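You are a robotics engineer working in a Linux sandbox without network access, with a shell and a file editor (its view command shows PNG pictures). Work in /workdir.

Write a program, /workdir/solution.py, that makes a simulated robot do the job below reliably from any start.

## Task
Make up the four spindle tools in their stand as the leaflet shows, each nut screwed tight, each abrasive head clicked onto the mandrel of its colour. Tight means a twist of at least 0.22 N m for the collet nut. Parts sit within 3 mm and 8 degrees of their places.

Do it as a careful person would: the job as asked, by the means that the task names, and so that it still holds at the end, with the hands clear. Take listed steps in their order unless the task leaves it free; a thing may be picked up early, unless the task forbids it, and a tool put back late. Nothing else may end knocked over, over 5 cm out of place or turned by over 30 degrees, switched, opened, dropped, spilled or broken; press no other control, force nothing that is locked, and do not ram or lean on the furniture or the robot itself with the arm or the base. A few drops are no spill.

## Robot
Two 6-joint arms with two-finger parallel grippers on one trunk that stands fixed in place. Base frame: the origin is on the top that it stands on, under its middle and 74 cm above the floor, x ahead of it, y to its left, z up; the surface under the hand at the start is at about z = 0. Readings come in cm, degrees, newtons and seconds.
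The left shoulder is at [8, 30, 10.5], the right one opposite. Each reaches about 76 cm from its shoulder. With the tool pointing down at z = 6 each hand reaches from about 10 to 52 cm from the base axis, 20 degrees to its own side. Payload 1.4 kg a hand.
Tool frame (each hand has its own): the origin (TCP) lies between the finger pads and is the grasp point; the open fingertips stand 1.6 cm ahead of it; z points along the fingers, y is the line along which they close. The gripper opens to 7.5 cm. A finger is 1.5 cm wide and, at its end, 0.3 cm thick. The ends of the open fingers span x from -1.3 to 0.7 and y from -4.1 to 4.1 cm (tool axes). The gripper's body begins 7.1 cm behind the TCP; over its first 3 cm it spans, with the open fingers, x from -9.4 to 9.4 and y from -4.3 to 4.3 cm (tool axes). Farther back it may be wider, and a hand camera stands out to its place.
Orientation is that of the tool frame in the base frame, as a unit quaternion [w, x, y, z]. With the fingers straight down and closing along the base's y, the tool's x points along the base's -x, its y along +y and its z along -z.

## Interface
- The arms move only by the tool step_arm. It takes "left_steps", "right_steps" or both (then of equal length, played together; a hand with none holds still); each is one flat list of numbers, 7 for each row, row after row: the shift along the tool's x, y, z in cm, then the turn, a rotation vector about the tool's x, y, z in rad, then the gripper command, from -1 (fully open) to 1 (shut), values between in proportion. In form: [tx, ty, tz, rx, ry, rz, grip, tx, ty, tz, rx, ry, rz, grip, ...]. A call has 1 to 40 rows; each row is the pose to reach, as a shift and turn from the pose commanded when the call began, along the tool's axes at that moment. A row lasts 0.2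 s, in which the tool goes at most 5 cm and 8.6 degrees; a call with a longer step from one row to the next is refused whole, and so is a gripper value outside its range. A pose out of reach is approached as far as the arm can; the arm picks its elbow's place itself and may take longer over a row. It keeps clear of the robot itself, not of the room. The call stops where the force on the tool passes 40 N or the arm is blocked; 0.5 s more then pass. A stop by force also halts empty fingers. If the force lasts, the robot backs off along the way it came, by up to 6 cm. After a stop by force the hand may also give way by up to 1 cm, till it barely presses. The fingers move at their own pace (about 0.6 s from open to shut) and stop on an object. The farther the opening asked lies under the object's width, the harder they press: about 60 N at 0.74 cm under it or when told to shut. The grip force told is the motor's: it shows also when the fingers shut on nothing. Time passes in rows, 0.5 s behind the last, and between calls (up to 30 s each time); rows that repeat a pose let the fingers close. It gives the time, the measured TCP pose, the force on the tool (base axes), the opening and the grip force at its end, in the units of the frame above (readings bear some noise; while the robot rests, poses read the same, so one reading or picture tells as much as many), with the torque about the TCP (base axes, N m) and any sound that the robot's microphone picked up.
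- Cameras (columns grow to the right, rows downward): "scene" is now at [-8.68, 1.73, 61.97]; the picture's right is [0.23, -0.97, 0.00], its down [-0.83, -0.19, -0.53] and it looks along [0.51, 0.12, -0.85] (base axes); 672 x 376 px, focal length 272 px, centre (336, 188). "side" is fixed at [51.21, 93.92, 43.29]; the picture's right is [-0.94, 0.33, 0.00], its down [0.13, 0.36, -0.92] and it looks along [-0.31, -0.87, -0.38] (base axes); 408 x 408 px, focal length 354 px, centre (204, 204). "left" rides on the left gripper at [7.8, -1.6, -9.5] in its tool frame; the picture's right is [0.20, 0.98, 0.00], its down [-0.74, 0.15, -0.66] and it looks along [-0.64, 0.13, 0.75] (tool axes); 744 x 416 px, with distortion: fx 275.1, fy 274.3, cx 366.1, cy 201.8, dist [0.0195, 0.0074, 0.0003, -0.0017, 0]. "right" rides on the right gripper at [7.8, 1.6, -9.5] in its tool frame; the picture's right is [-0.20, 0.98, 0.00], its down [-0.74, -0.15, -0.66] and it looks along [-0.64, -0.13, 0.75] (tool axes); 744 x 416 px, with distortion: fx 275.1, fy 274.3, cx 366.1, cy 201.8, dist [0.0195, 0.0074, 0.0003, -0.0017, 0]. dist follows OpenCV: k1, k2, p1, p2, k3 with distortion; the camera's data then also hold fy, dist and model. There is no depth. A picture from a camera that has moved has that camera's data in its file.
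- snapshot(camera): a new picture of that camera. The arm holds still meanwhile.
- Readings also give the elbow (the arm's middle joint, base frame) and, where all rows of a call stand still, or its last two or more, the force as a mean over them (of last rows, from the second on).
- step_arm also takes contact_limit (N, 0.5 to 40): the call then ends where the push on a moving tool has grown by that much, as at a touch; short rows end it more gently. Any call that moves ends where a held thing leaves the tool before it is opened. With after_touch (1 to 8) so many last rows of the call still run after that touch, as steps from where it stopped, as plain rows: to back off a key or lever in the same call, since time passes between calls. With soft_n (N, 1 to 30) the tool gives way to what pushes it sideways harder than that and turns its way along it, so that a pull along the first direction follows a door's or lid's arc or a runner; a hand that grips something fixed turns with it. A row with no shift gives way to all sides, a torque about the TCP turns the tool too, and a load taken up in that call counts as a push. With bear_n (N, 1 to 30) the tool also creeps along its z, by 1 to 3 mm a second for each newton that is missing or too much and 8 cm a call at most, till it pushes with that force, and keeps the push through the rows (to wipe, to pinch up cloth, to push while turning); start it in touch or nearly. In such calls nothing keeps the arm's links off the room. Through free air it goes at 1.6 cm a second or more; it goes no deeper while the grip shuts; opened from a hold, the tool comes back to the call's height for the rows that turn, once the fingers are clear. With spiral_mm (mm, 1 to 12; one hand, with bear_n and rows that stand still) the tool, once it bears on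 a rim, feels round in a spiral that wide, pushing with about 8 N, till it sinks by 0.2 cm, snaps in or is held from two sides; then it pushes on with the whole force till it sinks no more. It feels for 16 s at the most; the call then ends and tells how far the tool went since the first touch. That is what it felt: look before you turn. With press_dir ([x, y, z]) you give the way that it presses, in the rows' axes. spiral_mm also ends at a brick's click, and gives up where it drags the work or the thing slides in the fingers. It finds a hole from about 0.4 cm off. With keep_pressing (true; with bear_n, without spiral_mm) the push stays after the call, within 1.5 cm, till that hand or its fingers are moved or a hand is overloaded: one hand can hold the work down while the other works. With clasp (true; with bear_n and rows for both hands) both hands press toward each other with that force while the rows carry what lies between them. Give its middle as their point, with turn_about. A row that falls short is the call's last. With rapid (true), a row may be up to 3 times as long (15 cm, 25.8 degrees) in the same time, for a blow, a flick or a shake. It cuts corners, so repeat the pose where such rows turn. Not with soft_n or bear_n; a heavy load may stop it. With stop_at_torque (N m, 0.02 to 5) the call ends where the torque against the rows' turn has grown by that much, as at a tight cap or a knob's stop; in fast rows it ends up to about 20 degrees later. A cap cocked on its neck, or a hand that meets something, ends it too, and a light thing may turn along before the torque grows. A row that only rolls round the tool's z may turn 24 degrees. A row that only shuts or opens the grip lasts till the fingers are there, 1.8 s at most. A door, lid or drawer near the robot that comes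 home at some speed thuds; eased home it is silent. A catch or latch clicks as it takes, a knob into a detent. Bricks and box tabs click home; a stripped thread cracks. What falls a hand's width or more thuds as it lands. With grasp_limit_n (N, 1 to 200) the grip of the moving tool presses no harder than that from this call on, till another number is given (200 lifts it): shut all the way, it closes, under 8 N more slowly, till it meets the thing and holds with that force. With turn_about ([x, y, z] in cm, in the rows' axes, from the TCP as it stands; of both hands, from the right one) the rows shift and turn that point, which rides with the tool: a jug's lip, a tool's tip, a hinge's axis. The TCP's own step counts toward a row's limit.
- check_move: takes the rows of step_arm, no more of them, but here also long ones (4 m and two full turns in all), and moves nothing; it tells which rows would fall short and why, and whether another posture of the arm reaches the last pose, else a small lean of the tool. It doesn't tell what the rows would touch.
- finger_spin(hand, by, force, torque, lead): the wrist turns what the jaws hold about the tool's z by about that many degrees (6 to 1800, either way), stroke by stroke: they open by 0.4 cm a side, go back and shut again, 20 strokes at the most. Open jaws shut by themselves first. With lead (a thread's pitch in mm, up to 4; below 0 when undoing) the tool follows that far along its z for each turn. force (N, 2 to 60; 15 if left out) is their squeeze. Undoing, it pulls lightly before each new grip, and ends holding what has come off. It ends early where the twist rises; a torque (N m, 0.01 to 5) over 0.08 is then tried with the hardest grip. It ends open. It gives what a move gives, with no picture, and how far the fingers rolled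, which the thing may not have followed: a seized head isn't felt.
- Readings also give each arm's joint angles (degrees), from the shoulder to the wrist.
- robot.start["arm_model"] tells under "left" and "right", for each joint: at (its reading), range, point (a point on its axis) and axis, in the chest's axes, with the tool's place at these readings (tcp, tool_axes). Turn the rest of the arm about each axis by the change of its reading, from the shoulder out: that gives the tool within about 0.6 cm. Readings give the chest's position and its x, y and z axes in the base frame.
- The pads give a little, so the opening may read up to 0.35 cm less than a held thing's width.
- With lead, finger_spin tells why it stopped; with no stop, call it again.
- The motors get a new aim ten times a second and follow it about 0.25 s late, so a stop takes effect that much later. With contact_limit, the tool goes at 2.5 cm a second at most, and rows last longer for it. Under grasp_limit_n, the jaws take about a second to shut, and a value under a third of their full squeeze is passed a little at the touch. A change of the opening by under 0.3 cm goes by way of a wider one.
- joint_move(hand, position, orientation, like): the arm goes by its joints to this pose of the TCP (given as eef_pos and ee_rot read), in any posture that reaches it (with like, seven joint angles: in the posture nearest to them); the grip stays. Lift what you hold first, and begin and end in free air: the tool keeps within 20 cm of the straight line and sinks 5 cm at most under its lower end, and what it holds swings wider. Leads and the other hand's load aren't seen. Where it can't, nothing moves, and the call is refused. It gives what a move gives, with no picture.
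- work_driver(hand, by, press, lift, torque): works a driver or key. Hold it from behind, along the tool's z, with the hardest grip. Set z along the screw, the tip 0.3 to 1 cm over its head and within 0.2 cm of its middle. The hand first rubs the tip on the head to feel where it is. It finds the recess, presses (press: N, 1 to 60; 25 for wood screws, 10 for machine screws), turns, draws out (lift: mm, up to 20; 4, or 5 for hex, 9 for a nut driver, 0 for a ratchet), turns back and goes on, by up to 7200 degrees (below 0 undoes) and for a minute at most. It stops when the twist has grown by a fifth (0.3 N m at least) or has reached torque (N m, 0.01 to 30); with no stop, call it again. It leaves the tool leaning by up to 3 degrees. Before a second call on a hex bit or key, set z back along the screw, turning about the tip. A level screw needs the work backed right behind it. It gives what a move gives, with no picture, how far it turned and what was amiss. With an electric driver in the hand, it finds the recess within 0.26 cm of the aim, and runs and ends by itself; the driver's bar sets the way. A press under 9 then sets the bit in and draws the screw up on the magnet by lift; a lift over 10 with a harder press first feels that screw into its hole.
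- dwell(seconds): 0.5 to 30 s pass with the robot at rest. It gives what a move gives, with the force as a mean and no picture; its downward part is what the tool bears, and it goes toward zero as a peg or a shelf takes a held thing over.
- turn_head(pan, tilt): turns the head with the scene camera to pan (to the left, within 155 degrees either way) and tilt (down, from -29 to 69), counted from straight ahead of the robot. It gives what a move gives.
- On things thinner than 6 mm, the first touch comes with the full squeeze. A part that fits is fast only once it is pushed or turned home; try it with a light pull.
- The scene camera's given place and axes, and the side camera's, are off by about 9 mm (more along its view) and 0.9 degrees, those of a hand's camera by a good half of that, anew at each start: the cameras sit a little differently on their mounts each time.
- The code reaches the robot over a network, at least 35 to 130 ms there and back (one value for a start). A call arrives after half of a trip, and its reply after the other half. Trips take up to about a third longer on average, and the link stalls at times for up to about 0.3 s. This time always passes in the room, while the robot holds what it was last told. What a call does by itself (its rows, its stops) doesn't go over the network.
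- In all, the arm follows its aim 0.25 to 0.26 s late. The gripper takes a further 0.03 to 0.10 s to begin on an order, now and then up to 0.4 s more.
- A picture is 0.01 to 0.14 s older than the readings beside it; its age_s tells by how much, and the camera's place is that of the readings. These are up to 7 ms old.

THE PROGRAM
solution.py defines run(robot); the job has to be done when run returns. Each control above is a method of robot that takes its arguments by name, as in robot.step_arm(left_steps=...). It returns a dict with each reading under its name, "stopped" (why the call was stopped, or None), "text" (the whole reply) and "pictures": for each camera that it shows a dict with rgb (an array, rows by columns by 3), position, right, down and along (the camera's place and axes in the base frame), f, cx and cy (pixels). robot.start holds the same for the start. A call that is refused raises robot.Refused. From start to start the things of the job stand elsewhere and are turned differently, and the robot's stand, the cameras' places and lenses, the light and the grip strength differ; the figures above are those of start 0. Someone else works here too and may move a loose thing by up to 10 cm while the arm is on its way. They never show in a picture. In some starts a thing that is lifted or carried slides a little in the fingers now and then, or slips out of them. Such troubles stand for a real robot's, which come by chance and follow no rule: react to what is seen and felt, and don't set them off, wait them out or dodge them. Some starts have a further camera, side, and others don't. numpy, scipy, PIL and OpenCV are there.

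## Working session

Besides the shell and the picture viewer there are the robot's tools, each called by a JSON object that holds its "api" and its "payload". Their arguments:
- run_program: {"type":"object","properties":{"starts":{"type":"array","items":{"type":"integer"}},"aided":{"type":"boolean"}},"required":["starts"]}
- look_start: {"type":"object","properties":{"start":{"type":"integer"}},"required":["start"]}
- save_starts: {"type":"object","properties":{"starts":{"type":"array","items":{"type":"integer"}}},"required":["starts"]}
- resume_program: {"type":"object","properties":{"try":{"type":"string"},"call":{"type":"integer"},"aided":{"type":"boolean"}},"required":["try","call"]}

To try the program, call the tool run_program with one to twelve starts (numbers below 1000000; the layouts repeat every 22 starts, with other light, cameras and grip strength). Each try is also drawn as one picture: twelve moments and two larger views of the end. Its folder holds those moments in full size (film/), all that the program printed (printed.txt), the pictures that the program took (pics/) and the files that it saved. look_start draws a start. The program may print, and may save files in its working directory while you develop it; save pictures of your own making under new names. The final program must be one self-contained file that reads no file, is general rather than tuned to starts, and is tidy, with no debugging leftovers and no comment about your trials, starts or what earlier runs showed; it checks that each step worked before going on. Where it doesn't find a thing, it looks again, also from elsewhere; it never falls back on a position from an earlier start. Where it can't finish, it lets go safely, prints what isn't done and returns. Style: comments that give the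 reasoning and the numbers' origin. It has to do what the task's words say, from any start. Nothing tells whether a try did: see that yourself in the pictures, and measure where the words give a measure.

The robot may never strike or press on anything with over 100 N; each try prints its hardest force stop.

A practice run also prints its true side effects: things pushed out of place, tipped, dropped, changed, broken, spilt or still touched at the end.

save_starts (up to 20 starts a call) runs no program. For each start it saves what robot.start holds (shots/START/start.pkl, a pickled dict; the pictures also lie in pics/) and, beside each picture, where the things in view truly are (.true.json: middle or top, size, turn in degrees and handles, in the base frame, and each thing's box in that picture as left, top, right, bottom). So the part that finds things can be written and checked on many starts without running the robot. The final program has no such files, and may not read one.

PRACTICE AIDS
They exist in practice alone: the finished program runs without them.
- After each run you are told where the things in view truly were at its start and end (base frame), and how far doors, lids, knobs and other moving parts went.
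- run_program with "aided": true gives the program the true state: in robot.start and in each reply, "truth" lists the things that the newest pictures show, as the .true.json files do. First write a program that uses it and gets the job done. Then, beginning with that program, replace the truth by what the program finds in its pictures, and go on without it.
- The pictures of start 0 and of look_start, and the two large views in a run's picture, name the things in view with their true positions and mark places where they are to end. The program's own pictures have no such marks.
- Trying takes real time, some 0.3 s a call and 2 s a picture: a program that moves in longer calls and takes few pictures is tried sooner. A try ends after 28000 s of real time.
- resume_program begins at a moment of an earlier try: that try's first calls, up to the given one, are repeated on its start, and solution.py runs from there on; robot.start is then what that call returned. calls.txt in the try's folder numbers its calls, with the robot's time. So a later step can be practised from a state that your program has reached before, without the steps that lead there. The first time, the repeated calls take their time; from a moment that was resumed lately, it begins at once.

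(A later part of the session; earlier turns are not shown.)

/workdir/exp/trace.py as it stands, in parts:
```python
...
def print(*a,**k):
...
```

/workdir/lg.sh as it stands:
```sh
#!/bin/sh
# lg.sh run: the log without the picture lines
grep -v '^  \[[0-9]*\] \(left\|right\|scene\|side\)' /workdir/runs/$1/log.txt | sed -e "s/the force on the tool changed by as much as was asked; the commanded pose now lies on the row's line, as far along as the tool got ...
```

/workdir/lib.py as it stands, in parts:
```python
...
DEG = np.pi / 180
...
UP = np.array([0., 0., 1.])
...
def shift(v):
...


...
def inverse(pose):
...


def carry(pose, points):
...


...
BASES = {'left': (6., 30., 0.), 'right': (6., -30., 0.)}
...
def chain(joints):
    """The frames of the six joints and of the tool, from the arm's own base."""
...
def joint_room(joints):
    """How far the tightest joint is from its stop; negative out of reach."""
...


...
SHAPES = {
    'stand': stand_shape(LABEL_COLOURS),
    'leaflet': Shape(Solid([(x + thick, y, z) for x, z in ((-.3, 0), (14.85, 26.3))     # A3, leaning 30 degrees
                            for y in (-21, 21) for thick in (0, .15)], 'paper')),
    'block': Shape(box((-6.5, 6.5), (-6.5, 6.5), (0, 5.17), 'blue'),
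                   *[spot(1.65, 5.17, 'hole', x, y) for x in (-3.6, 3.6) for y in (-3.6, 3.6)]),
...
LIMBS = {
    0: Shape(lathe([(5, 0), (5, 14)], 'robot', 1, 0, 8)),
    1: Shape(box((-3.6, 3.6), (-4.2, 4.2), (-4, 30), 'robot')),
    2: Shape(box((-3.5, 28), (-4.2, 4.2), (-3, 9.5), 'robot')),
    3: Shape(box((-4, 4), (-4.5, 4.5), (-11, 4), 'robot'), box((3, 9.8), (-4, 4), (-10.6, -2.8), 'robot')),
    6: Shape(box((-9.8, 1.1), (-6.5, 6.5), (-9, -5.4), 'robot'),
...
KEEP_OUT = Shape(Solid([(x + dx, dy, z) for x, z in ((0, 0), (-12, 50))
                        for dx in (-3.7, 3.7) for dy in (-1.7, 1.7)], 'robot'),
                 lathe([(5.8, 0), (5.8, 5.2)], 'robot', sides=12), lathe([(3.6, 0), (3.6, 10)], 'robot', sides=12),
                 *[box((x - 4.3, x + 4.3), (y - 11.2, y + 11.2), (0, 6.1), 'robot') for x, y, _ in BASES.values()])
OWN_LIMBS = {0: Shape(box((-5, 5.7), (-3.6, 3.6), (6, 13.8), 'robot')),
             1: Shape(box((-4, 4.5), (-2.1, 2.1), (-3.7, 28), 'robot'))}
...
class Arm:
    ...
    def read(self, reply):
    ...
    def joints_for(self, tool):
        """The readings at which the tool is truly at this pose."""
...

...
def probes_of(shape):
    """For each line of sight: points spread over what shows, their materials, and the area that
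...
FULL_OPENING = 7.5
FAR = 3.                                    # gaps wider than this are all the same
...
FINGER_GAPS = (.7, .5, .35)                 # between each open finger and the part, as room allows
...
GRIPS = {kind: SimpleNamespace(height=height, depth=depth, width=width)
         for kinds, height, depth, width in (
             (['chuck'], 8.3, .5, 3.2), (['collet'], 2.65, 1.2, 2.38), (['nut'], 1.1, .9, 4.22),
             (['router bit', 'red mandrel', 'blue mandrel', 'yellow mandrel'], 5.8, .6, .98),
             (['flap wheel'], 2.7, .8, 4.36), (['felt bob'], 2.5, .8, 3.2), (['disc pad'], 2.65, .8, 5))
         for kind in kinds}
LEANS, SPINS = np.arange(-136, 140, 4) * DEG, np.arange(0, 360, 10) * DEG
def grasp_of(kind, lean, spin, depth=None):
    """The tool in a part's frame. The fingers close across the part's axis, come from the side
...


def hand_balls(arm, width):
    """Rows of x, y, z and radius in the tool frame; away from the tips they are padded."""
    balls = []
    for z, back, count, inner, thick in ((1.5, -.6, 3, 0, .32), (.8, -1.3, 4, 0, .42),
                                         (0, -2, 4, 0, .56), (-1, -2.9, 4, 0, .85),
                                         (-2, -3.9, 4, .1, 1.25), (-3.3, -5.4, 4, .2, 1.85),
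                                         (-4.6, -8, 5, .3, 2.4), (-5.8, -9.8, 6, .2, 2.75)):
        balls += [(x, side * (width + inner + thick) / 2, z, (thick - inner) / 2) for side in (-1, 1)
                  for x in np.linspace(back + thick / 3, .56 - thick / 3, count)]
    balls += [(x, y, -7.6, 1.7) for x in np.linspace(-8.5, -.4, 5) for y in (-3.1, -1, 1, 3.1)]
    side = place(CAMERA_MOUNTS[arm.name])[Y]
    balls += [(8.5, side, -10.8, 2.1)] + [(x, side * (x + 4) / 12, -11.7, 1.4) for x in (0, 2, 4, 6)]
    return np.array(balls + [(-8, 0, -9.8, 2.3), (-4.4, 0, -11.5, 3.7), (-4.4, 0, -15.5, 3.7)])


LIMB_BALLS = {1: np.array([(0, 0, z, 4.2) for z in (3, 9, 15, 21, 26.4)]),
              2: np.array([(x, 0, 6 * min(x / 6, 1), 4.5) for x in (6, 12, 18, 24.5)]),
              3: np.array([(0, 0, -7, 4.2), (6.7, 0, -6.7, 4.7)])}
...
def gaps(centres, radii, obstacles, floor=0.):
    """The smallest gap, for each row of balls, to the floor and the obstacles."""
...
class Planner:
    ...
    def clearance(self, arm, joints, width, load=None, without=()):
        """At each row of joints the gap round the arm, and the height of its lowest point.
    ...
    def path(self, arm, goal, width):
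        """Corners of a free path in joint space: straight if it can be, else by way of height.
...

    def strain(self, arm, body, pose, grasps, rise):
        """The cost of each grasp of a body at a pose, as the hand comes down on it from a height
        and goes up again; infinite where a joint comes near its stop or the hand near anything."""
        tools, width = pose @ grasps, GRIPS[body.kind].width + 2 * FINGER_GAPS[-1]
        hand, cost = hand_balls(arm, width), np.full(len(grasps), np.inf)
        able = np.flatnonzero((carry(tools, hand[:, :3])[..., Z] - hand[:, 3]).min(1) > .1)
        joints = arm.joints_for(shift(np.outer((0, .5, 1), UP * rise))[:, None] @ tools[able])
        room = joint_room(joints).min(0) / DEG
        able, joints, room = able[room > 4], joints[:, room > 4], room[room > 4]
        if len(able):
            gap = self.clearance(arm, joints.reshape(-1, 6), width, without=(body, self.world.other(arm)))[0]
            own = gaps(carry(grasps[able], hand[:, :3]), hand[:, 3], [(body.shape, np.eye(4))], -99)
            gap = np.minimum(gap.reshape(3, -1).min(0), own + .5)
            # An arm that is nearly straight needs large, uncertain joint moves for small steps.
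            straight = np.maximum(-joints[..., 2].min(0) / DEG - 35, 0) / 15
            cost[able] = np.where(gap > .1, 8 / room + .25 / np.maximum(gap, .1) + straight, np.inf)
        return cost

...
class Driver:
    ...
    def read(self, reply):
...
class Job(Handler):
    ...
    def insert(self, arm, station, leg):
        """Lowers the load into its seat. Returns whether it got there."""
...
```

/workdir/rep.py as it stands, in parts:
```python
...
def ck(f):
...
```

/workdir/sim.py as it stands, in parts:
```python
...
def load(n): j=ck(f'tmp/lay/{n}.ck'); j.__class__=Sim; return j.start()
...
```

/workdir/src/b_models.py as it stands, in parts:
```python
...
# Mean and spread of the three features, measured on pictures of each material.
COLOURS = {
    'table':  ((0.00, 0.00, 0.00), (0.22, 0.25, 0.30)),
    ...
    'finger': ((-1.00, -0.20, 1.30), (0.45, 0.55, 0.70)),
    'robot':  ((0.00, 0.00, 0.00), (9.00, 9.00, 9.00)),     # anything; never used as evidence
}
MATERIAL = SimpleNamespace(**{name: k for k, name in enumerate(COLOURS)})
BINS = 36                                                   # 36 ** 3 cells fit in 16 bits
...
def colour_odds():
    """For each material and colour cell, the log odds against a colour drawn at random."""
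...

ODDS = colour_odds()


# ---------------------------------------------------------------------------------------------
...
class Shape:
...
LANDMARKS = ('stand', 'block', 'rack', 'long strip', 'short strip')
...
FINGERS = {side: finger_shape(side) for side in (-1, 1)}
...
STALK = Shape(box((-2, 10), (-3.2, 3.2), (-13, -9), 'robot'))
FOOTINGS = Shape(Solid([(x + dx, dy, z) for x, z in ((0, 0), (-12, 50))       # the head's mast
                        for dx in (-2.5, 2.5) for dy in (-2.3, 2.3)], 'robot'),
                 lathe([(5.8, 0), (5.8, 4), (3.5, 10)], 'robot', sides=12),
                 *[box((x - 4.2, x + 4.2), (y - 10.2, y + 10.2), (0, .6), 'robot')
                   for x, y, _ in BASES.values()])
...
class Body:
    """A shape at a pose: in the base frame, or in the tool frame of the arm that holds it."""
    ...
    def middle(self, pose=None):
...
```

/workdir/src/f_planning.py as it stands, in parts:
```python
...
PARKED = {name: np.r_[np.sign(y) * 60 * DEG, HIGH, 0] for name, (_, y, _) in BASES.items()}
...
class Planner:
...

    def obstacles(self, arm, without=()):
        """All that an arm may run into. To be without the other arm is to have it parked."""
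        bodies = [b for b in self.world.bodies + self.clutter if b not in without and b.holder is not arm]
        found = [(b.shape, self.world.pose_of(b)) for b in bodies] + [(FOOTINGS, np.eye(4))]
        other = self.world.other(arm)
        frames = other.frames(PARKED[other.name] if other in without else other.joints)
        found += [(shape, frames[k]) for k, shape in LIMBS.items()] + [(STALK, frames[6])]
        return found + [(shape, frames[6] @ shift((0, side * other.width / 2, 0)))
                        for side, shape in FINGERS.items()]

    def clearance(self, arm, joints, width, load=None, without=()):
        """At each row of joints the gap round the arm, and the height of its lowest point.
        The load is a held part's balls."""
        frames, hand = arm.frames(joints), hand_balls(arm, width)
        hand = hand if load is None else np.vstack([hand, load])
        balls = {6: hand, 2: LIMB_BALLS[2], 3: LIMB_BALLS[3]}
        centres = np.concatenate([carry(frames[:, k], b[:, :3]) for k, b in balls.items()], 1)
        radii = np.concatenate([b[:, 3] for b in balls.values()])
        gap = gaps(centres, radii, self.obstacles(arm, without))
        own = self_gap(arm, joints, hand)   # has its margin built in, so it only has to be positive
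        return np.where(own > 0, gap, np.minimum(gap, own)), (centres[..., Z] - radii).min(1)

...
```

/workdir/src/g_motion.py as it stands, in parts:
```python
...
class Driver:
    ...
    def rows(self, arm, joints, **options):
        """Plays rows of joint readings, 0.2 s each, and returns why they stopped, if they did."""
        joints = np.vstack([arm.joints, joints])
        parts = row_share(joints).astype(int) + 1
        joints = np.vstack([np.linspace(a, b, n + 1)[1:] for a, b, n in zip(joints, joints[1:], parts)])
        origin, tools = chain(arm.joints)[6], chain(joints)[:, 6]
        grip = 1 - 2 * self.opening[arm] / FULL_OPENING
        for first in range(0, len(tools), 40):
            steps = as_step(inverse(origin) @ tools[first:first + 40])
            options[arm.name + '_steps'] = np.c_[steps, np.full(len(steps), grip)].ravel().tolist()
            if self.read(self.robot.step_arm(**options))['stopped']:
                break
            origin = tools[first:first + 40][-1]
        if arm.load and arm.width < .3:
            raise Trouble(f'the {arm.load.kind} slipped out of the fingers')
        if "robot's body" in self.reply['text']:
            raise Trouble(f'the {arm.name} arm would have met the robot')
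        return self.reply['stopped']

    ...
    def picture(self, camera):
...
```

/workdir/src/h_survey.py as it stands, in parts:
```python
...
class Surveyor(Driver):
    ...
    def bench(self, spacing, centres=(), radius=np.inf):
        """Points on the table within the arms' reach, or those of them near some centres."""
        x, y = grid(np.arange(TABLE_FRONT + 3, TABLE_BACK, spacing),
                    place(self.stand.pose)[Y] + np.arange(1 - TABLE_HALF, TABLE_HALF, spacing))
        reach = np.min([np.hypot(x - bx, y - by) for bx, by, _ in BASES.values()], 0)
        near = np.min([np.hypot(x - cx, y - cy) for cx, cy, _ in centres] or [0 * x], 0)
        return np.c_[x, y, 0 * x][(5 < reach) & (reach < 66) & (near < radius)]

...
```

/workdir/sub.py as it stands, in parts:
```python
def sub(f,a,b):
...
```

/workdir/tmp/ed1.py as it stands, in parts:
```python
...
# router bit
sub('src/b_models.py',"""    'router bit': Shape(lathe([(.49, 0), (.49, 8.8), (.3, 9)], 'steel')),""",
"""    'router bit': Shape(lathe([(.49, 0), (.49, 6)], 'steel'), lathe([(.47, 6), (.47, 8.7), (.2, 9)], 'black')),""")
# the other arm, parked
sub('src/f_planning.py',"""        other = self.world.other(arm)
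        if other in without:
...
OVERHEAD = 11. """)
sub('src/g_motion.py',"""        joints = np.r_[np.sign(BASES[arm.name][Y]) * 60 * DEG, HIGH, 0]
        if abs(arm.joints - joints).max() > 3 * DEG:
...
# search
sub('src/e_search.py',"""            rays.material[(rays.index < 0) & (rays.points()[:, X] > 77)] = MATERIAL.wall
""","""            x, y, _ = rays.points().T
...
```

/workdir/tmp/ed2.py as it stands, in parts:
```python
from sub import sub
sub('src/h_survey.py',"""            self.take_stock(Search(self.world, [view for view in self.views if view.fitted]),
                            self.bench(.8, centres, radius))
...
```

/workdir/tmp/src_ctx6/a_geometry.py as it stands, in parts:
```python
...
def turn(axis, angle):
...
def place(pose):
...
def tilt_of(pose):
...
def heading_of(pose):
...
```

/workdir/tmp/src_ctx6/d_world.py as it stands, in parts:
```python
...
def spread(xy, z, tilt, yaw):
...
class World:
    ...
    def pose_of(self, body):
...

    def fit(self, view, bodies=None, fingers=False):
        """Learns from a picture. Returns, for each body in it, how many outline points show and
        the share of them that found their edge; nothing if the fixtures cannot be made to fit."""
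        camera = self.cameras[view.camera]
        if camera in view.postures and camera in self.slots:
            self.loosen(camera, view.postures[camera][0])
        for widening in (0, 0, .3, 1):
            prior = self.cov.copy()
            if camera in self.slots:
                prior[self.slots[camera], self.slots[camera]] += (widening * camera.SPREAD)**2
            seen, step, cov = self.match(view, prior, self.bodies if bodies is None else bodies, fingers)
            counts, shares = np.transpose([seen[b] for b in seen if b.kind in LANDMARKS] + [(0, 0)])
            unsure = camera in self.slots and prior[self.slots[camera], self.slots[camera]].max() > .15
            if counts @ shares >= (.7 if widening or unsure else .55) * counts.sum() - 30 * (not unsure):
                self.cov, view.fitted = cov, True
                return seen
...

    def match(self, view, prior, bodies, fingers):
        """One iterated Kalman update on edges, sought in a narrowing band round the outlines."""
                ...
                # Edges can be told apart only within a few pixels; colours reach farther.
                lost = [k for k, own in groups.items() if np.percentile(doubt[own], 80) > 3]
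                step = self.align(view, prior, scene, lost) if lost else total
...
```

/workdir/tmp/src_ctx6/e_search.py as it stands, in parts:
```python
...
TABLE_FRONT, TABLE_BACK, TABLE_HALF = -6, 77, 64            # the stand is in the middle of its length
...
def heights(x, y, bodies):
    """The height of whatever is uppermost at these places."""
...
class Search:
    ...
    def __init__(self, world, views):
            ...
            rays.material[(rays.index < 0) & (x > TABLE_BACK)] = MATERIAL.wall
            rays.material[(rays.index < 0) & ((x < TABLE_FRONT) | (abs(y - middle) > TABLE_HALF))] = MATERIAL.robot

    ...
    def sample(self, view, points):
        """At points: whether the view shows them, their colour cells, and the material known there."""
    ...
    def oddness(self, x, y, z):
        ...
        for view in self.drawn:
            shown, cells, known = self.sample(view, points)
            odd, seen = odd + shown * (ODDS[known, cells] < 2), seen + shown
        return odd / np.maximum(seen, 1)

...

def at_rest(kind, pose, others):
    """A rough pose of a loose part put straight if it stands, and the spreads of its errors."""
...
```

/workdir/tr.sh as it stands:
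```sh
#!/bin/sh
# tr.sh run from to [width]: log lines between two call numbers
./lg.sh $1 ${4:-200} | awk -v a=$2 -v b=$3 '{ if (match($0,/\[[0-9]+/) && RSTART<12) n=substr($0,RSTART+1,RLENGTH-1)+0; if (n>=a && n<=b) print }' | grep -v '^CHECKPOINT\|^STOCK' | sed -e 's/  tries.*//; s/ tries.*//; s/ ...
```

```bash
cd /workdir; ./tr.sh 028_start16 196 275 250 | head -70; echo ======; ./tr.sh 028_start19 330 350 200; echo =====; ./tr.sh 028_start18 650 690 250
```

```text
[196 t439] see collet (26.18,-0.43,0.00) t0.0 y-2.0 share 0.83
[198 t440] see collet (26.53,-0.39,0.00) t0.0 y-2.0 share 0.65
[198 t440] leg collet (26.53,-0.39,0.00) t0.0 y-2.0 right lean20 cost 1.6 
[200 t442] see collet (26.53,-0.39,0.00) t0.0 y-2.0 share 0.49
[200 t442] LOSE collet (26.53,-0.39,0.00) t0.0 y-2.0
  search collet 1s (26,-0,1.1) t83 g29 m3.4 s0.60 | (24,-1,2.3) t82 g23 m2.7 s0.56 | (27,-1,0.0) t0 g25 m3.1 s0.53 | (27,-1,0.0) t0 g12 m1.6 s0.53 | (28,-1,2.8) t85 g17 m2.0 s0.37 | (29,-1,1.2) t86 g25 m3.0 s0.28
[200 t442] stock taken; missing {}
TROUBLE [200] the collet is not where it was
[200 t442] leg collet (25.76,-0.30,1.11) t83.3 y84.1 left lean136 cost inf 
[200 t442] leg collet (13.44,-21.58,0.00) t0.0 y156.4 right lean4 cost 2.6 
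[202 t447] LOSE collet (25.76,-0.30,1.11) t83.2 y84.1
  search collet 0s (25,-1,1.5) t62 g25 m3.0 s0.86 | (26,0,0.1) t8 g22 m2.8 s0.72 | (25,-1,0.8) t0 g24 m2.8 s0.55 | (27,1,2.9) t109 g20 m2.6 s0.57 | (28,2,-0.0) t0 g23 m2.7 s0.30 | (28,-0,0.9) t73 g19 m2.3 s0.26 | (27,3,1.3) t93 g15 m1.8 s0.25
[202 t447] stock taken; missing {}
[202 t447] see collet (13.41,-21.61,0.00) t0.0 y156.4 share 0.84
[204 t449] see collet (13.39,-21.61,0.00) t0.0 y156.4 share 0.87
[207 t453] took (0.05,-0.00,3.84) t176.1 y39.9 w2.24 F[1.1, 1.4, 1.4] T[-0.09, -0.04, 0.0]
[209 t454] see collet H (0.10,-0.00,3.86) t175.8 y39.9 share 0.91 -> (13.47,-21.49,3.10) t0.1 y156.4
[211 t458] see collet H (0.12,-0.00,3.87) t175.2 y39.9 share 0.86 -> (33.13,-31.33,12.84) t0.5 y140.1
[215 t461] see collet H (0.13,-0.00,3.87) t174.9 y39.9 share 0.85 -> (33.25,-31.22,11.64) t0.3 y140.1
[216 t464] INSERT collet True (33.21,-31.35,9.08) t0.1 y140.2 seat (33.22,-31.26,8.81) t0.0 y0.0 w2.24 F[4.6, 0.1, 1.5] T[0.01, 0.05, -0.02]
[219 t467] see collet (33.21,-31.26,8.76) t0.2 y140.2 share 0.85
[219 t467] SEATED collet True [-0.01 -0.01 -0.06] tilt 0.2
[219 t467] leg collet (25.05,-1.47,1.49) t62.8 y-80.7 left lean56 cost 3.6 
[222 t478] see collet (25.05,-1.47,1.49) t62.8 y-80.7 share 0.35
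[222 t478] LOSE collet (25.05,-1.47,1.49) t62.8 y-80.7
  search collet 0s (26,-1,0.0) t0 g19 m2.7 s0.70 | (27,0,1.3) t92 g20 m2.4 s0.36 | (25,-2,0.9) t76 g18 m2.2 s0.36
[222 t478] stock taken; missing {}
TROUBLE [222] the collet is not where it was
[222 t478] leg collet (26.17,-0.82,0.00) t0.0 y-68.0 right lean16 cost 1.7 
[225 t493] see collet (25.97,-0.28,0.00) t0.0 y-68.0 share 0.87
[227 t494] see collet (25.90,-0.02,0.00) t0.0 y-68.0 share 0.55
[227 t494] leg collet (25.90,-0.02,0.00) t0.0 y-68.0 right lean16 cost 1.7 
[229 t496] see collet (25.91,0.00,0.00) t0.0 y-68.0 share 0.55
[234 t502] took (0.52,-0.00,3.74) t164.0 y-31.0 w2.2 F[0.5, 1.9, 0.4] T[-0.07, 0.02, -0.02]
[236 t503] see collet H (0.58,-0.02,3.23) t165.5 y-30.8 share 0.67 -> (25.89,-0.12,3.50) t1.6 y-67.9
[238 t509] see collet H (1.15,0.02,2.68) t163.0 y-31.1 share 0.96 -> (32.50,-24.12,13.05) t2.1 y-140.2
[242 t512] see collet H (1.17,0.02,2.66) t163.0 y-31.1 share 0.95 -> (33.15,-24.02,11.63) t0.2 y-140.1
  [243] step_arm {'contact_limit': 9} stopped in row 6 (right hand): TOUCH ["stopped in row 6 (right hand): TOUCH"]
[243 t515] press from (33.11,-24.02,10.06) t0.2 y-140.0 w2.2 F[-3.1, -1.3, -0.1] T[0.0, -0.1, 0.0]
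[244 t517] pressed (8, None) (33.11,-24.04,10.01) t0.2 y-140.1 w2.2 F[-4.7, -1.9, 6.2] T[0.01, -0.03, -0.03]
[244 t517] press from (33.11,-24.04,10.01) t0.2 y-140.1 w2.2 F[-4.7, -1.9, 6.2] T[0.01, -0.03, -0.03]
[245 t520] pressed (8, None) (33.13,-24.05,10.01) t0.2 y-140.1 w2.2 F[-1.9, -0.2, 8.5] T[0.06, 0.01, 0.02]
[245 t520] INSERT collet False (33.13,-24.05,10.01) t0.2 y-140.1 seat (33.19,-24.03,8.82) t0.0 y0.0 w2.2 F[-1.9, -0.2, 8.5] T[0.06, 0.01, 0.02]
[249 t522] see collet H (1.18,0.02,2.64) t163.1 y-31.1 share 0.94 -> (33.23,-24.00,11.78) t0.3 y-140.1
  [250] step_arm {'contact_limit': 9} stopped in row 6 (right hand): TOUCH ["stopped in row 6 (right hand): TOUCH"]
[250 t525] press from (33.02,-24.01,10.07) t0.2 y-140.0 w2.2 F[-5.5, -0.7, -3.3] T[0.04, -0.05, 0.03]
[251 t528] pressed (8, None) (33.05,-24.04,10.01) t0.3 y-140.1 w2.2 F[-3.5, -0.7, 7.2] T[0.05, -0.09, 0.01]
[251 t528] press from (33.05,-24.04,10.01) t0.3 y-140.1 w2.2 F[-3.5, -0.7, 7.2] T[0.05, -0.09, 0.01]
[252 t530] pressed (8, None) (33.05,-24.04,10.01) t0.3 y-140.1 w2.2 F[-4.0, -0.9, 8.0] T[0.07, -0.12, 0.0]
[252 t530] INSERT collet False (33.05,-24.04,10.01) t0.3 y-140.1 seat (33.19,-24.03,8.82) t0.0 y0.0 w2.2 F[-4.0, -0.9, 8.0] T[0.07, -0.12, 0.0]
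[255 t532] see collet H (1.19,0.03,2.64) t163.1 y-31.1 share 0.96 -> (33.19,-24.01,11.77) t0.2 y-140.1
  [256] step_arm {'contact_limit': 9} stopped in row 6 (right hand): TOUCH ["stopped in row 6 (right hand): TOUCH"]
[256 t534] press from (32.99,-24.03,10.10) t0.4 y-140.1 w2.2 F[-3.4, -0.5, -0.3] T[0.01, -0.07, 0.03]
[257 t537] pressed (8, None) (32.98,-24.02,10.02) t0.2 y-140.2 w2.2 F[-2.8, -0.8, 9.2] T[0.03, -0.08, 0.03]
[257 t537] press from (32.98,-24.02,10.02) t0.2 y-140.2 w2.2 F[-2.8, -0.8, 9.2] T[0.03, -0.08, 0.03]
[258 t540] pressed (8, None) (32.98,-23.99,10.02) t0.2 y-140.1 w2.2 F[-4.8, -1.6, 7.3] T[0.08, -0.05, 0.01]
[258 t540] INSERT collet False (32.98,-23.99,10.02) t0.2 y-140.1 seat (33.20,-24.03,8.82) t0.0 y0.0 w2.2 F[-4.8, -1.6, 7.3] T[0.08, -0.05, 0.01]
TROUBLE [259] the collet would not go in
  [262] step_arm {'contact_limit': 9} stopped in row 4 (right hand): TOUCH ["stopped in row 4 (right hand): TOUCH"]
[264 t551] leg collet (22.99,-18.58,0.00) t0.0 y-80.4 right lean16 cost 1.6 
[266 t553] see collet (23.01,-18.58,-0.00) t0.0 y-80.4 share 0.86
[268 t554] see collet (23.03,-18.61,0.00) t0.0 y-80.4 share 0.79
[271 t559] took (0.57,0.00,3.72) t164.1 y-51.1 w2.31 F[1.3, 2.2, 1.7] T[-0.08, 0.01, -0.04]
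[273 t560] see collet H (0.57,-0.00,3.69) t164.0 y-51.1 share 0.93 -> (23.12,-18.52,3.19) t0.1 y-80.3
[275 t566] see collet H (0.60,-0.00,3.70) t163.3 y-51.2 share 0.95 -> (33.27,-23.96,12.70) t0.3 y-119.8
======
[331 t582] see yellow mandrel (33.16,-38.44,7.63) t0.2 y30.2 share 0.91
[331 t582] SEATED yellow mandrel True [-0.02 -0.01  0.  ] tilt 0.2
[331 t582] leg nut (17.53,-32.22,-0.01) t0.0 y-71.8 left lean48 cost 3.8 
  [335] step_arm {} None ['left hand out of reach, approached as far as the arm can: row 12 (row 12: the arm would meet the other arm; short by 1.2 cm and 1.0 degrees)']
[336 t600] see nut (17.55,-32.36,-0.01) t0.1 y-71.8 share 0.98
  [337] step_arm {} None ['left hand out of reach, approached as far as the arm can: row 1 (row 1: the arm would meet the other arm; short by 0.6 cm and 0.0 degrees)']
  [338] step_arm {} None ['left hand out of reach, approached as far as the arm can: row 1 (row 1: the arm would meet the other arm; short by 1.0 cm and 0.0 degrees)']
  [339] step_arm {} None ['left hand out of reach, approached as far as the arm can: row 1 (row 1: the arm would meet the other arm; short by 1.1 cm and 0.0 degrees)']
  [340] step_arm {} None ['left hand out of reach, approached as far as the arm can: row 1 (row 1: the arm would meet the other arm; short by 1.0 cm and 0.0 degrees)']
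TROUBLE [342] the fingers did not shut on the nut
  [343] step_arm {} None ['left hand out of reach, approached as far as the arm can: row 1 (row 1: the arm would meet the other arm; short by 1.1 cm and 1.0 degrees)']
[343 t607] leg nut (17.55,-32.36,-0.01) t0.1 y-71.8 right lean20 cost 4.3 
[343 t607] leg nut (37.81,-36.76,0.00) t0.0 y-107.1 left lean136 cost inf 
[343 t607] leg nut (10.59,-55.38,0.00) t0.0 y-141.2 right lean16 cost 2.3 
[347 t625] see nut (10.48,-55.34,-0.00) t0.0 y-141.2 share 0.91
[349 t627] see nut (10.47,-55.38,-0.00) t0.0 y-141.2 share 0.85
=====
[651 t1213] see nut (33.15,11.73,10.13) t0.7 y178.2 share 0.82
[651 t1213] TIGHT [-0.07 -0.05  8.72]
[651 t1213] leg flap wheel (42.61,-11.93,0.01) t0.0 y-110.7 left lean28 cost 3.8 
[653 t1216] see flap wheel (42.92,-12.32,0.01) t0.0 y-110.7 share 0.92
[655 t1218] see flap wheel (42.92,-12.32,0.01) t0.0 y-110.7 share 0.4
[655 t1218] LOSE flap wheel (42.92,-12.32,0.01) t0.0 y-110.7
  search flap wheel 1s (43,-12,0.6) t2 g52 m2.8 s0.78 | (43,-12,0.0) t0 g58 m3.5 s0.54 | (45,-12,2.5) t86 g51 m2.8 s0.48 | (46,-14,2.1) t87 g60 m3.2 s0.45 | (43,-13,0.0) t0 g41 m2.5 s0.40 | (44,-13,-0.0) t0 g43 m2.4 s0.40 | (41,-12,3.4) t112 g35 m1.9
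[655 t1218] stock taken; missing {}
TROUBLE [655] the flap wheel is not where it was
[655 t1218] leg flap wheel (42.57,-11.85,0.00) t0.0 y-91.9 left lean32 cost 5.9 
[655 t1218] leg felt bob (29.71,-28.26,-0.00) t0.2 y0.0 left lean40 cost 10.1 
[655 t1218] leg disc pad (7.66,-6.96,-0.01) t0.1 y161.3 left lean20 cost 1.7 
[657 t1225] see disc pad (7.37,-7.18,-0.01) t0.1 y161.3 share 0.72
[659 t1226] see disc pad (7.53,-7.04,-0.01) t0.1 y161.3 share 0.78
[662 t1230] took (0.76,0.00,3.19) t160.1 y-118.3 w4.84 F[-0.1, 1.1, 0.1] T[0.02, 0.01, -0.01]
[664 t1232] see disc pad H (0.66,-0.00,3.14) t161.0 y-118.4 share 0.73 -> (7.52,-7.05,3.25) t0.9 y161.0
[666 t1238] see disc pad H (0.61,-0.00,3.18) t161.4 y-118.4 share 0.75 -> (33.22,11.54,17.83) t0.8 y-101.1
[670 t1240] see disc pad H (0.59,-0.00,3.19) t161.5 y-118.4 share 0.69 -> (33.23,11.68,16.60) t0.3 y-100.9
  [671] step_arm {'contact_limit': 9} stopped in row 5 (left hand): TOUCH ["stopped in row 5 (left hand): TOUCH"]
[671 t1243] press from (33.28,11.69,15.31) t0.5 y-100.8 w4.84 F[-3.7, 3.2, -4.3] T[-0.03, -0.01, -0.03]
  [672] step_arm {'bear_n': 20, 'press_dir': [0.32522492330177544, 0.0022266646790694697, 0.9456340683518976]} None ['heard: snap']
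[672 t1246] pressed (20, None) (33.31,11.68,14.37) t1.5 y-100.8 w4.84 F[-2.4, 2.0, 21.8] T[0.01, 0.23, -0.05]
[672 t1246] INSERT disc pad True (33.31,11.68,14.37) t1.5 y-100.8 seat (33.14,11.71,14.74) t0.0 y0.0 w4.84 F[-2.4, 2.0, 21.8] T[0.01, 0.23, -0.05]
[675 t1248] see disc pad (33.20,11.68,14.57) t1.4 y-100.8 share 0.73
[675 t1248] SEATED disc pad True [ 0.06 -0.02 -0.17] tilt 1.4
[675 t1248] leg flap wheel (42.69,-12.17,0.00) t0.0 y-91.9 left lean32 cost 6.2 
[675 t1248] leg felt bob (29.70,-28.26,-0.00) t0.2 y0.0 left lean40 cost 10.1 
[675 t1248] leg flap wheel (42.69,-12.17,0.00) t0.0 y-91.9 left lean32 cost 6.2 
[677 t1252] see flap wheel (43.10,-11.93,0.00) t0.0 y-91.9 share 0.92
[679 t1254] see flap wheel (43.10,-11.93,0.00) t0.0 y-91.9 share 0.34
[679 t1254] LOSE flap wheel (43.10,-11.93,0.00) t0.0 y-91.9
  search flap wheel 1s (43,-12,0.6) t2 g60 m3.2 s0.80 | (44,-12,0.0) t0 g62 m3.5 s0.49 | (44,-12,0.0) t0 g61 m3.5 s0.49 | (44,-12,0.0) t0 g53 m3.2 s0.44 | (45,-10,2.8) t90 g45 m2.6 s0.39 | (46,-11,2.0) t88 g58 m3.1 s0.32 | (41,-13,2.8) t88 g50 m2.7 s
[679 t1254] stock taken; missing {}
TROUBLE [679] the flap wheel is not where it was
[679 t1254] leg flap wheel (42.61,-11.91,0.00) t0.0 y-87.0 left lean32 cost 6.1 
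[679 t1254] leg felt bob (29.70,-28.26,-0.00) t0.2 y0.0 left lean40 cost 10.1 
[679 t1254] leg flap wheel (42.61,-11.91,0.00) t0.0 y-87.0 left lean32 cost 6.1 
[681 t1260] see flap wheel (42.84,-12.32,0.00) t0.0 y-87.0 share 0.87
[683 t1262] see flap wheel (42.90,-12.87,0.00) t0.0 y-87.0 share 0.58
[683 t1262] leg flap wheel (42.90,-12.87,0.00) t0.0 y-87.0 left lean32 cost 6.7 
[685 t1263] see flap wheel (42.81,-12.88,0.01) t0.1 y-87.0 share 0.61
[690 t1269] took (1.40,-0.00,3.18) t147.7 y-179.9 w4.2 F[7.5, -6.4, 1.3] T[0.02, 0.06, 0.03]
```

```bash
cd /workdir; cp -r src tmp/src_ctx7; export OMP_NUM_THREADS=1; cat > tmp/t2.py <<'E'
import sys; sys.path.insert(0,'/workdir')
from rep import *
# how near was the left hand to the right arm when the robot refused?
j=ck('runs/028_start19/leg_331.ck'); w=j.world; c=pickle.load(open('runs/028_start19/calls.pkl','rb'))
for n in (335,337,338,340,343):
    for a in w.arms.values(): a.read(c[n-1][2])
    L,R=w.arms['left'],w.arms['right']; FL=shift(BASES['left'])@chain(L.joints); FR=shift(BASES['right'])@chain(R.joints)
    out=[]
    for kb,B in {6:hand_balls(L,L.width),2:LIMB_BALLS[2],3:LIMB_BALLS[3]}.items():
        C=carry(FL[kb],B[:,:3])[:,None]
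        for name,sh,P in [(f'limb{k}',s,FR[k]) for k,s in LIMBS.items()]+[(f'own{k}',s,FR[k]) for k,s in OWN_LIMBS.items()]+[('keep',KEEP_OUT,np.eye(4))]:
            g=gaps(C,B[:,3],[(sh,P)],-99); out.append((round(g.min(),2),name,kb,B[g.argmin()].round(1).tolist()))
    print(n,(R.joints/DEG).round(),sorted(out)[:4])
E
python tmp/t2.py; grep -h 'would meet' runs/02[38]_*/log.txt | sed 's/.*(row [0-9]*: //; s/;.*//' | sort | uniq -c
```

```text
335 [-60. -15.   5. -45.   0.   0.] [(np.float64(0.1), 'limb1', 6, [-7.2, -4.1, -5.8, 1.3]), (np.float64(0.43), 'limb0', 6, [-0.4, -4.1, -5.8, 1.3]), (np.float64(0.92), 'keep', 6, [8.5, -1.6, -10.8, 2.1]), (np.float64(0.98), 'own0', 6, [-5.5, -4.1, -5.8, 1.3])]
337 [-60. -15.   5. -45.   0.   0.] [(np.float64(0.14), 'limb1', 6, [-7.2, -4.1, -5.8, 1.3]), (np.float64(0.45), 'limb0', 6, [-0.4, -4.1, -5.8, 1.3]), (np.float64(0.94), 'keep', 6, [8.5, -1.6, -10.8, 2.1]), (np.float64(0.97), 'own0', 6, [-5.5, -4.1, -5.8, 1.3])]
338 [-60. -15.   5. -45.   0.   0.] [(np.float64(0.14), 'limb1', 6, [-7.2, -4.1, -5.8, 1.3]), (np.float64(0.44), 'limb0', 6, [-0.4, -4.1, -5.8, 1.3]), (np.float64(0.93), 'keep', 6, [8.5, -1.6, -10.8, 2.1]), (np.float64(0.96), 'own0', 6, [-5.5, -4.1, -5.8, 1.3])]
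340 [-60. -15.   5. -45.   0.   0.] [(np.float64(0.14), 'limb1', 6, [-7.2, -4.1, -5.8, 1.3]), (np.float64(0.44), 'limb0', 6, [-0.4, -4.1, -5.8, 1.3]), (np.float64(0.93), 'keep', 6, [8.5, -1.6, -10.8, 2.1]), (np.float64(0.96), 'own0', 6, [-5.5, -4.1, -5.8, 1.3])]
343 [-60. -15.   5. -45.  -0.   0.] [(np.float64(0.11), 'limb1', 6, [-7.2, -4.1, -5.8, 1.3]), (np.float64(0.39), 'limb0', 6, [-0.4, -4.1, -5.8, 1.3]), (np.float64(0.91), 'keep', 6, [8.5, -1.6, -10.8, 2.1]), (np.float64(0.93), 'own0', 6, [-5.5, -4.1, -5.8, 1.3])]
      6 the arm would meet the other arm
     51 the arm would meet the robot's body
```

```bash
cd /workdir; cat > tmp/e1.py <<'E'
import sys; sys.path.insert(0,'/workdir')
from sub import sub
# --- fits without the colour stage
sub('src/d_world.py','''    def fit(self, view, bodies=None, fingers=False):
        """Learns from a picture. Returns, for each body in it, how many outline points show and
        the share of them that found their edge; nothing if the fixtures cannot be made to fit."""''',
'''    def fit(self, view, bodies=None, fingers=False, rough=True):
        """Learns from a picture. Returns, for each body in it, how many outline points show and
        the share of them that found their edge; nothing if the fixtures cannot be made to fit.
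        Unless the poses are rough, the edges are only sought close by."""''')
sub('src/d_world.py','self.bodies if bodies is None else bodies, fingers)','self.bodies if bodies is None else bodies, fingers, rough)')
sub('src/d_world.py','def match(self, view, prior, bodies, fingers):','def match(self, view, prior, bodies, fingers, rough):')
sub('src/d_world.py','lost = [k for k, own in groups.items() if np.percentile','lost = [k for k, own in groups.items() if rough and np.percentile')
# --- beyond the table
sub('src/b_models.py' if 'COLOURS = {' in open('src/b_models.py').read() else 'src/a_geometry.py',
'''    'robot':  ((0.00, 0.00, 0.00), (9.00, 9.00, 9.00)),     # anything; never used as evidence
''','''    'robot':  ((0.00, 0.00, 0.00), (9.00, 9.00, 9.00)),     # anything; never used as evidence
    'room':   ((0.00, 0.00, 0.00), (9.00, 9.00, 9.00)),     # anything beyond the table's edges
''')
sub('src/b_models.py','ODDS = colour_odds()\n','ODDS = colour_odds()\nODDS[MATERIAL.room] = 2.5                   # half a good match: the room may look like a part\n')
sub('src/e_search.py','(abs(y - middle) > TABLE_HALF))] = MATERIAL.robot','(abs(y - middle) > TABLE_HALF))] = MATERIAL.room')
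sub('src/e_search.py','''            shown, cells, known = self.sample(view, points)
            odd,''','''            shown, cells, known = self.sample(view, points)
            shown &= known != MATERIAL.room
            odd,''')
sub('src/h_survey.py','np.arange(1 - TABLE_HALF, TABLE_HALF, spacing))','np.arange(-TABLE_HALF, TABLE_HALF + 1, spacing))')
# --- floors
s=open('src/e_search.py').read(); i=s.index('def at_rest(')
open('src/e_search.py','w').write(s[:i]+'''def floors(body, others):
    """The heights of the table and the fixtures under a part and just round it."""
    angles = np.arange(0, 360, 30) * DEG
    x, y = (body.middle()[:2] + (body.shape.radius + .3) * np.c_[np.cos(angles), np.sin(angles)]).T
    slabs = [Body(b.kind, b.pose, Shape(b.shape.solids[0])) for b in others if b.kind in LANDMARKS]
    return np.unique(heights(x, y, slabs).round(1))


def at_rest(kind, pose, others):
    """A rough pose of a loose part put straight if it stands, and the spreads of its errors."""
    if tilt_of(pose) > 9 * DEG:
        return pose, spread(.25, .2, 4, 8)
    body, z = Body(kind, pose), place(pose)[Z]
    floor = min(floors(body, others), key=lambda floor: abs(floor - z))
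    pose = shift((*body.middle()[:2], floor if floor < 1 and z < 2 else z)) @ turn(Z, heading_of(pose))
    return pose, spread(.25, .01, .2, 15) if place(pose)[Z] < .1 else spread(.25, .1, 1.5, 15)


''')
# --- other arm
sub('src/f_planning.py','''    def obstacles(self, arm, without=()):
        """All that an arm may run into. To be without the other arm is to have it parked."""
        bodies = [b for b in self.world.bodies + self.clutter if b not in without and b.holder is not arm]
        found = [(b.shape, self.world.pose_of(b)) for b in bodies] + [(FOOTINGS, np.eye(4))]
        other = self.world.other(arm)
        frames = other.frames(PARKED[other.name] if other in without else other.joints)
        found += [(shape, frames[k]) for k, shape in LIMBS.items()] + [(STALK, frames[6])]
        return found + [(shape, frames[6] @ shift((0, side * other.width / 2, 0)))
                        for side, shape in FINGERS.items()]
''','''    def obstacles(self, arm, without):
        """What an arm may run into: the things, and the other arm. To be without that is to have it parked."""
        bodies = [b for b in self.world.bodies + self.clutter if b not in without and b.holder is not arm]
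        other = self.world.other(arm)
        frames = other.frames(PARKED[other.name] if other in without else other.joints)
        limbs = [(shape, frames[k]) for k, shape in LIMBS.items()] + [(STALK, frames[6])]
        limbs += [(shape, frames[6] @ shift((0, side * other.width / 2, 0))) for side, shape in FINGERS.items()]
        return [(b.shape, self.world.pose_of(b)) for b in bodies] + [(FOOTINGS, np.eye(4))], limbs
''')
sub('src/f_planning.py','''        gap = gaps(centres, radii, self.obstacles(arm, without))
''','''        things, limbs = self.obstacles(arm, without)
        # The robot keeps its arms a centimetre farther apart than they are thick.
        gap = np.minimum(gaps(centres, radii, things), gaps(centres, radii + 1, limbs, -99))
''')
sub('src/g_motion.py','''if "robot's body" in self.reply['text']:''','''if 'would meet' in self.reply['text']:''')
E
python tmp/e1.py; grep -n "COLOURS = {" src/*; grep -h 'out of reach' runs/02[38]_*/log.txt | sed 's/.*(row [0-9]*: //; s/;.*//' | sort | uniq -c
```

```text
src/b_models.py:8:COLOURS = {
      2 the arm can't take that pose from this posture
      6 the arm would meet the other arm
     51 the arm would meet the robot's body
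```

```bash
cd /workdir; export OMP_NUM_THREADS=1; cat > tmp/e2.py <<'E'
import sys; sys.path.insert(0,'/workdir')
from sub import sub
F='src/f_planning.py'
sub(F,'''def hand_balls(arm, width):''','''def pinch(shape, grasps):
    """For each grasp, where along the tool's y the fingers meet the part as they shut."""
    points = np.vstack([shape.points, probes_of(shape)[0].reshape(-1, 3)[::30]])
    x, y, z = np.moveaxis(carry(inverse(grasps), points), -1, 0)
    between = (z < 1.9) & (x < .8) & (x > .9 * z - 2.4)     # a finger's outline, 2.5 mm larger
    y = np.where(z > -4.5, y, FULL_OPENING)                 # what would touch the palm does not fit
    return np.where(between, y, FAR).min(1), np.where(between, y, -FAR).max(1)


def hand_balls(arm, width):''')
s=open(F).read(); i=s.index('    def strain(')
open(F,'w').write(s[:i]+'''    def strain(self, arm, body, tools, rise, width=None):
        """The cost of each pose of the tool round a body, as the hand comes down from a height and
        goes up again; infinite where a joint comes near its stop or the hand near anything."""
        width = (width or GRIPS[body.kind].width) + 2 * FINGER_GAPS[-1]
        hand, cost = hand_balls(arm, width), np.full(len(tools), np.inf)
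        able = np.flatnonzero((carry(tools, hand[:, :3])[..., Z] - hand[:, 3]).min(1) > .1)
        joints = arm.joints_for(shift(np.outer((0, .5, 1), UP * rise))[:, None] @ tools[able])
        room = joint_room(joints).min(0) / DEG
        able, joints, room = able[room > 4], joints[:, room > 4], room[room > 4]
        if len(able):
            gap = self.clearance(arm, joints.reshape(-1, 6), width, without=(body, self.world.other(arm)))[0]
            gap = gap.reshape(3, -1).min(0)
            # An arm that is nearly straight needs large, uncertain joint moves for small steps.
            straight = np.maximum(-joints[..., 2].min(0) / DEG - 35, 0) / 15
            cost[able] = np.where(gap > .1, 8 / room + .25 / np.clip(gap, .1, 1) + straight, np.inf)
        return cost

    def opening(self, arm, body, joints, width):
        """How far to open the fingers round a body, so that they are as clear of it as of all else."""
        def room(gap):
            around = self.clearance(arm, joints[None], width + 2 * gap, without=(body, self.world.other(arm)))[0][0]
            return min(gap, around + .1)
        return width + 2 * max(FINGER_GAPS, key=lambda gap: room(gap) + .1 * gap)
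''')
E
python tmp/e2.py; ./build.sh; python - <<'E'
from lib import *
for l in range(-136,140,8):
    lo,hi=pinch(SHAPES['chuck'],grasp_of('chuck',l*DEG,SPINS)); print(l,(hi-lo).min().round(2),(hi-lo).max().round(2),end=' | ')
E
```

```text
-136 9.4 9.8 | -128 9.4 9.8 | -120 3.8 4.6 | -112 3.8 4.6 | -104 3.8 4.6 | -96 3.8 4.57 | -88 3.72 4.49 | -80 3.53 4.22 | -72 3.18 3.45 | -64 3.18 3.21 | -56 3.18 3.21 | -48 3.18 3.21 | -40 3.19 3.22 | -32 3.21 3.22 | -24 3.21 3.22 | -16 3.21 3.22 | -8 3.21 3.22 | 0 3.21 3.22 | 8 3.21 3.22 | 16 3.21 3.22 | 24 3.21 3.22 | 32 3.21 3.22 | 40 3.21 3.22 | 48 3.21 3.22 | 56 3.21 3.22 | 64 3.21 3.22 | 72 3.21 3.22 | 80 3.21 3.22 | 88 3.21 3.22 | 96 3.21 3.22 | 104 3.21 3.22 | 112 3.21 3.22 | 120 3.21 3.22 | 128 3.22 3.8 | 136 3.56 4.22 | 
```

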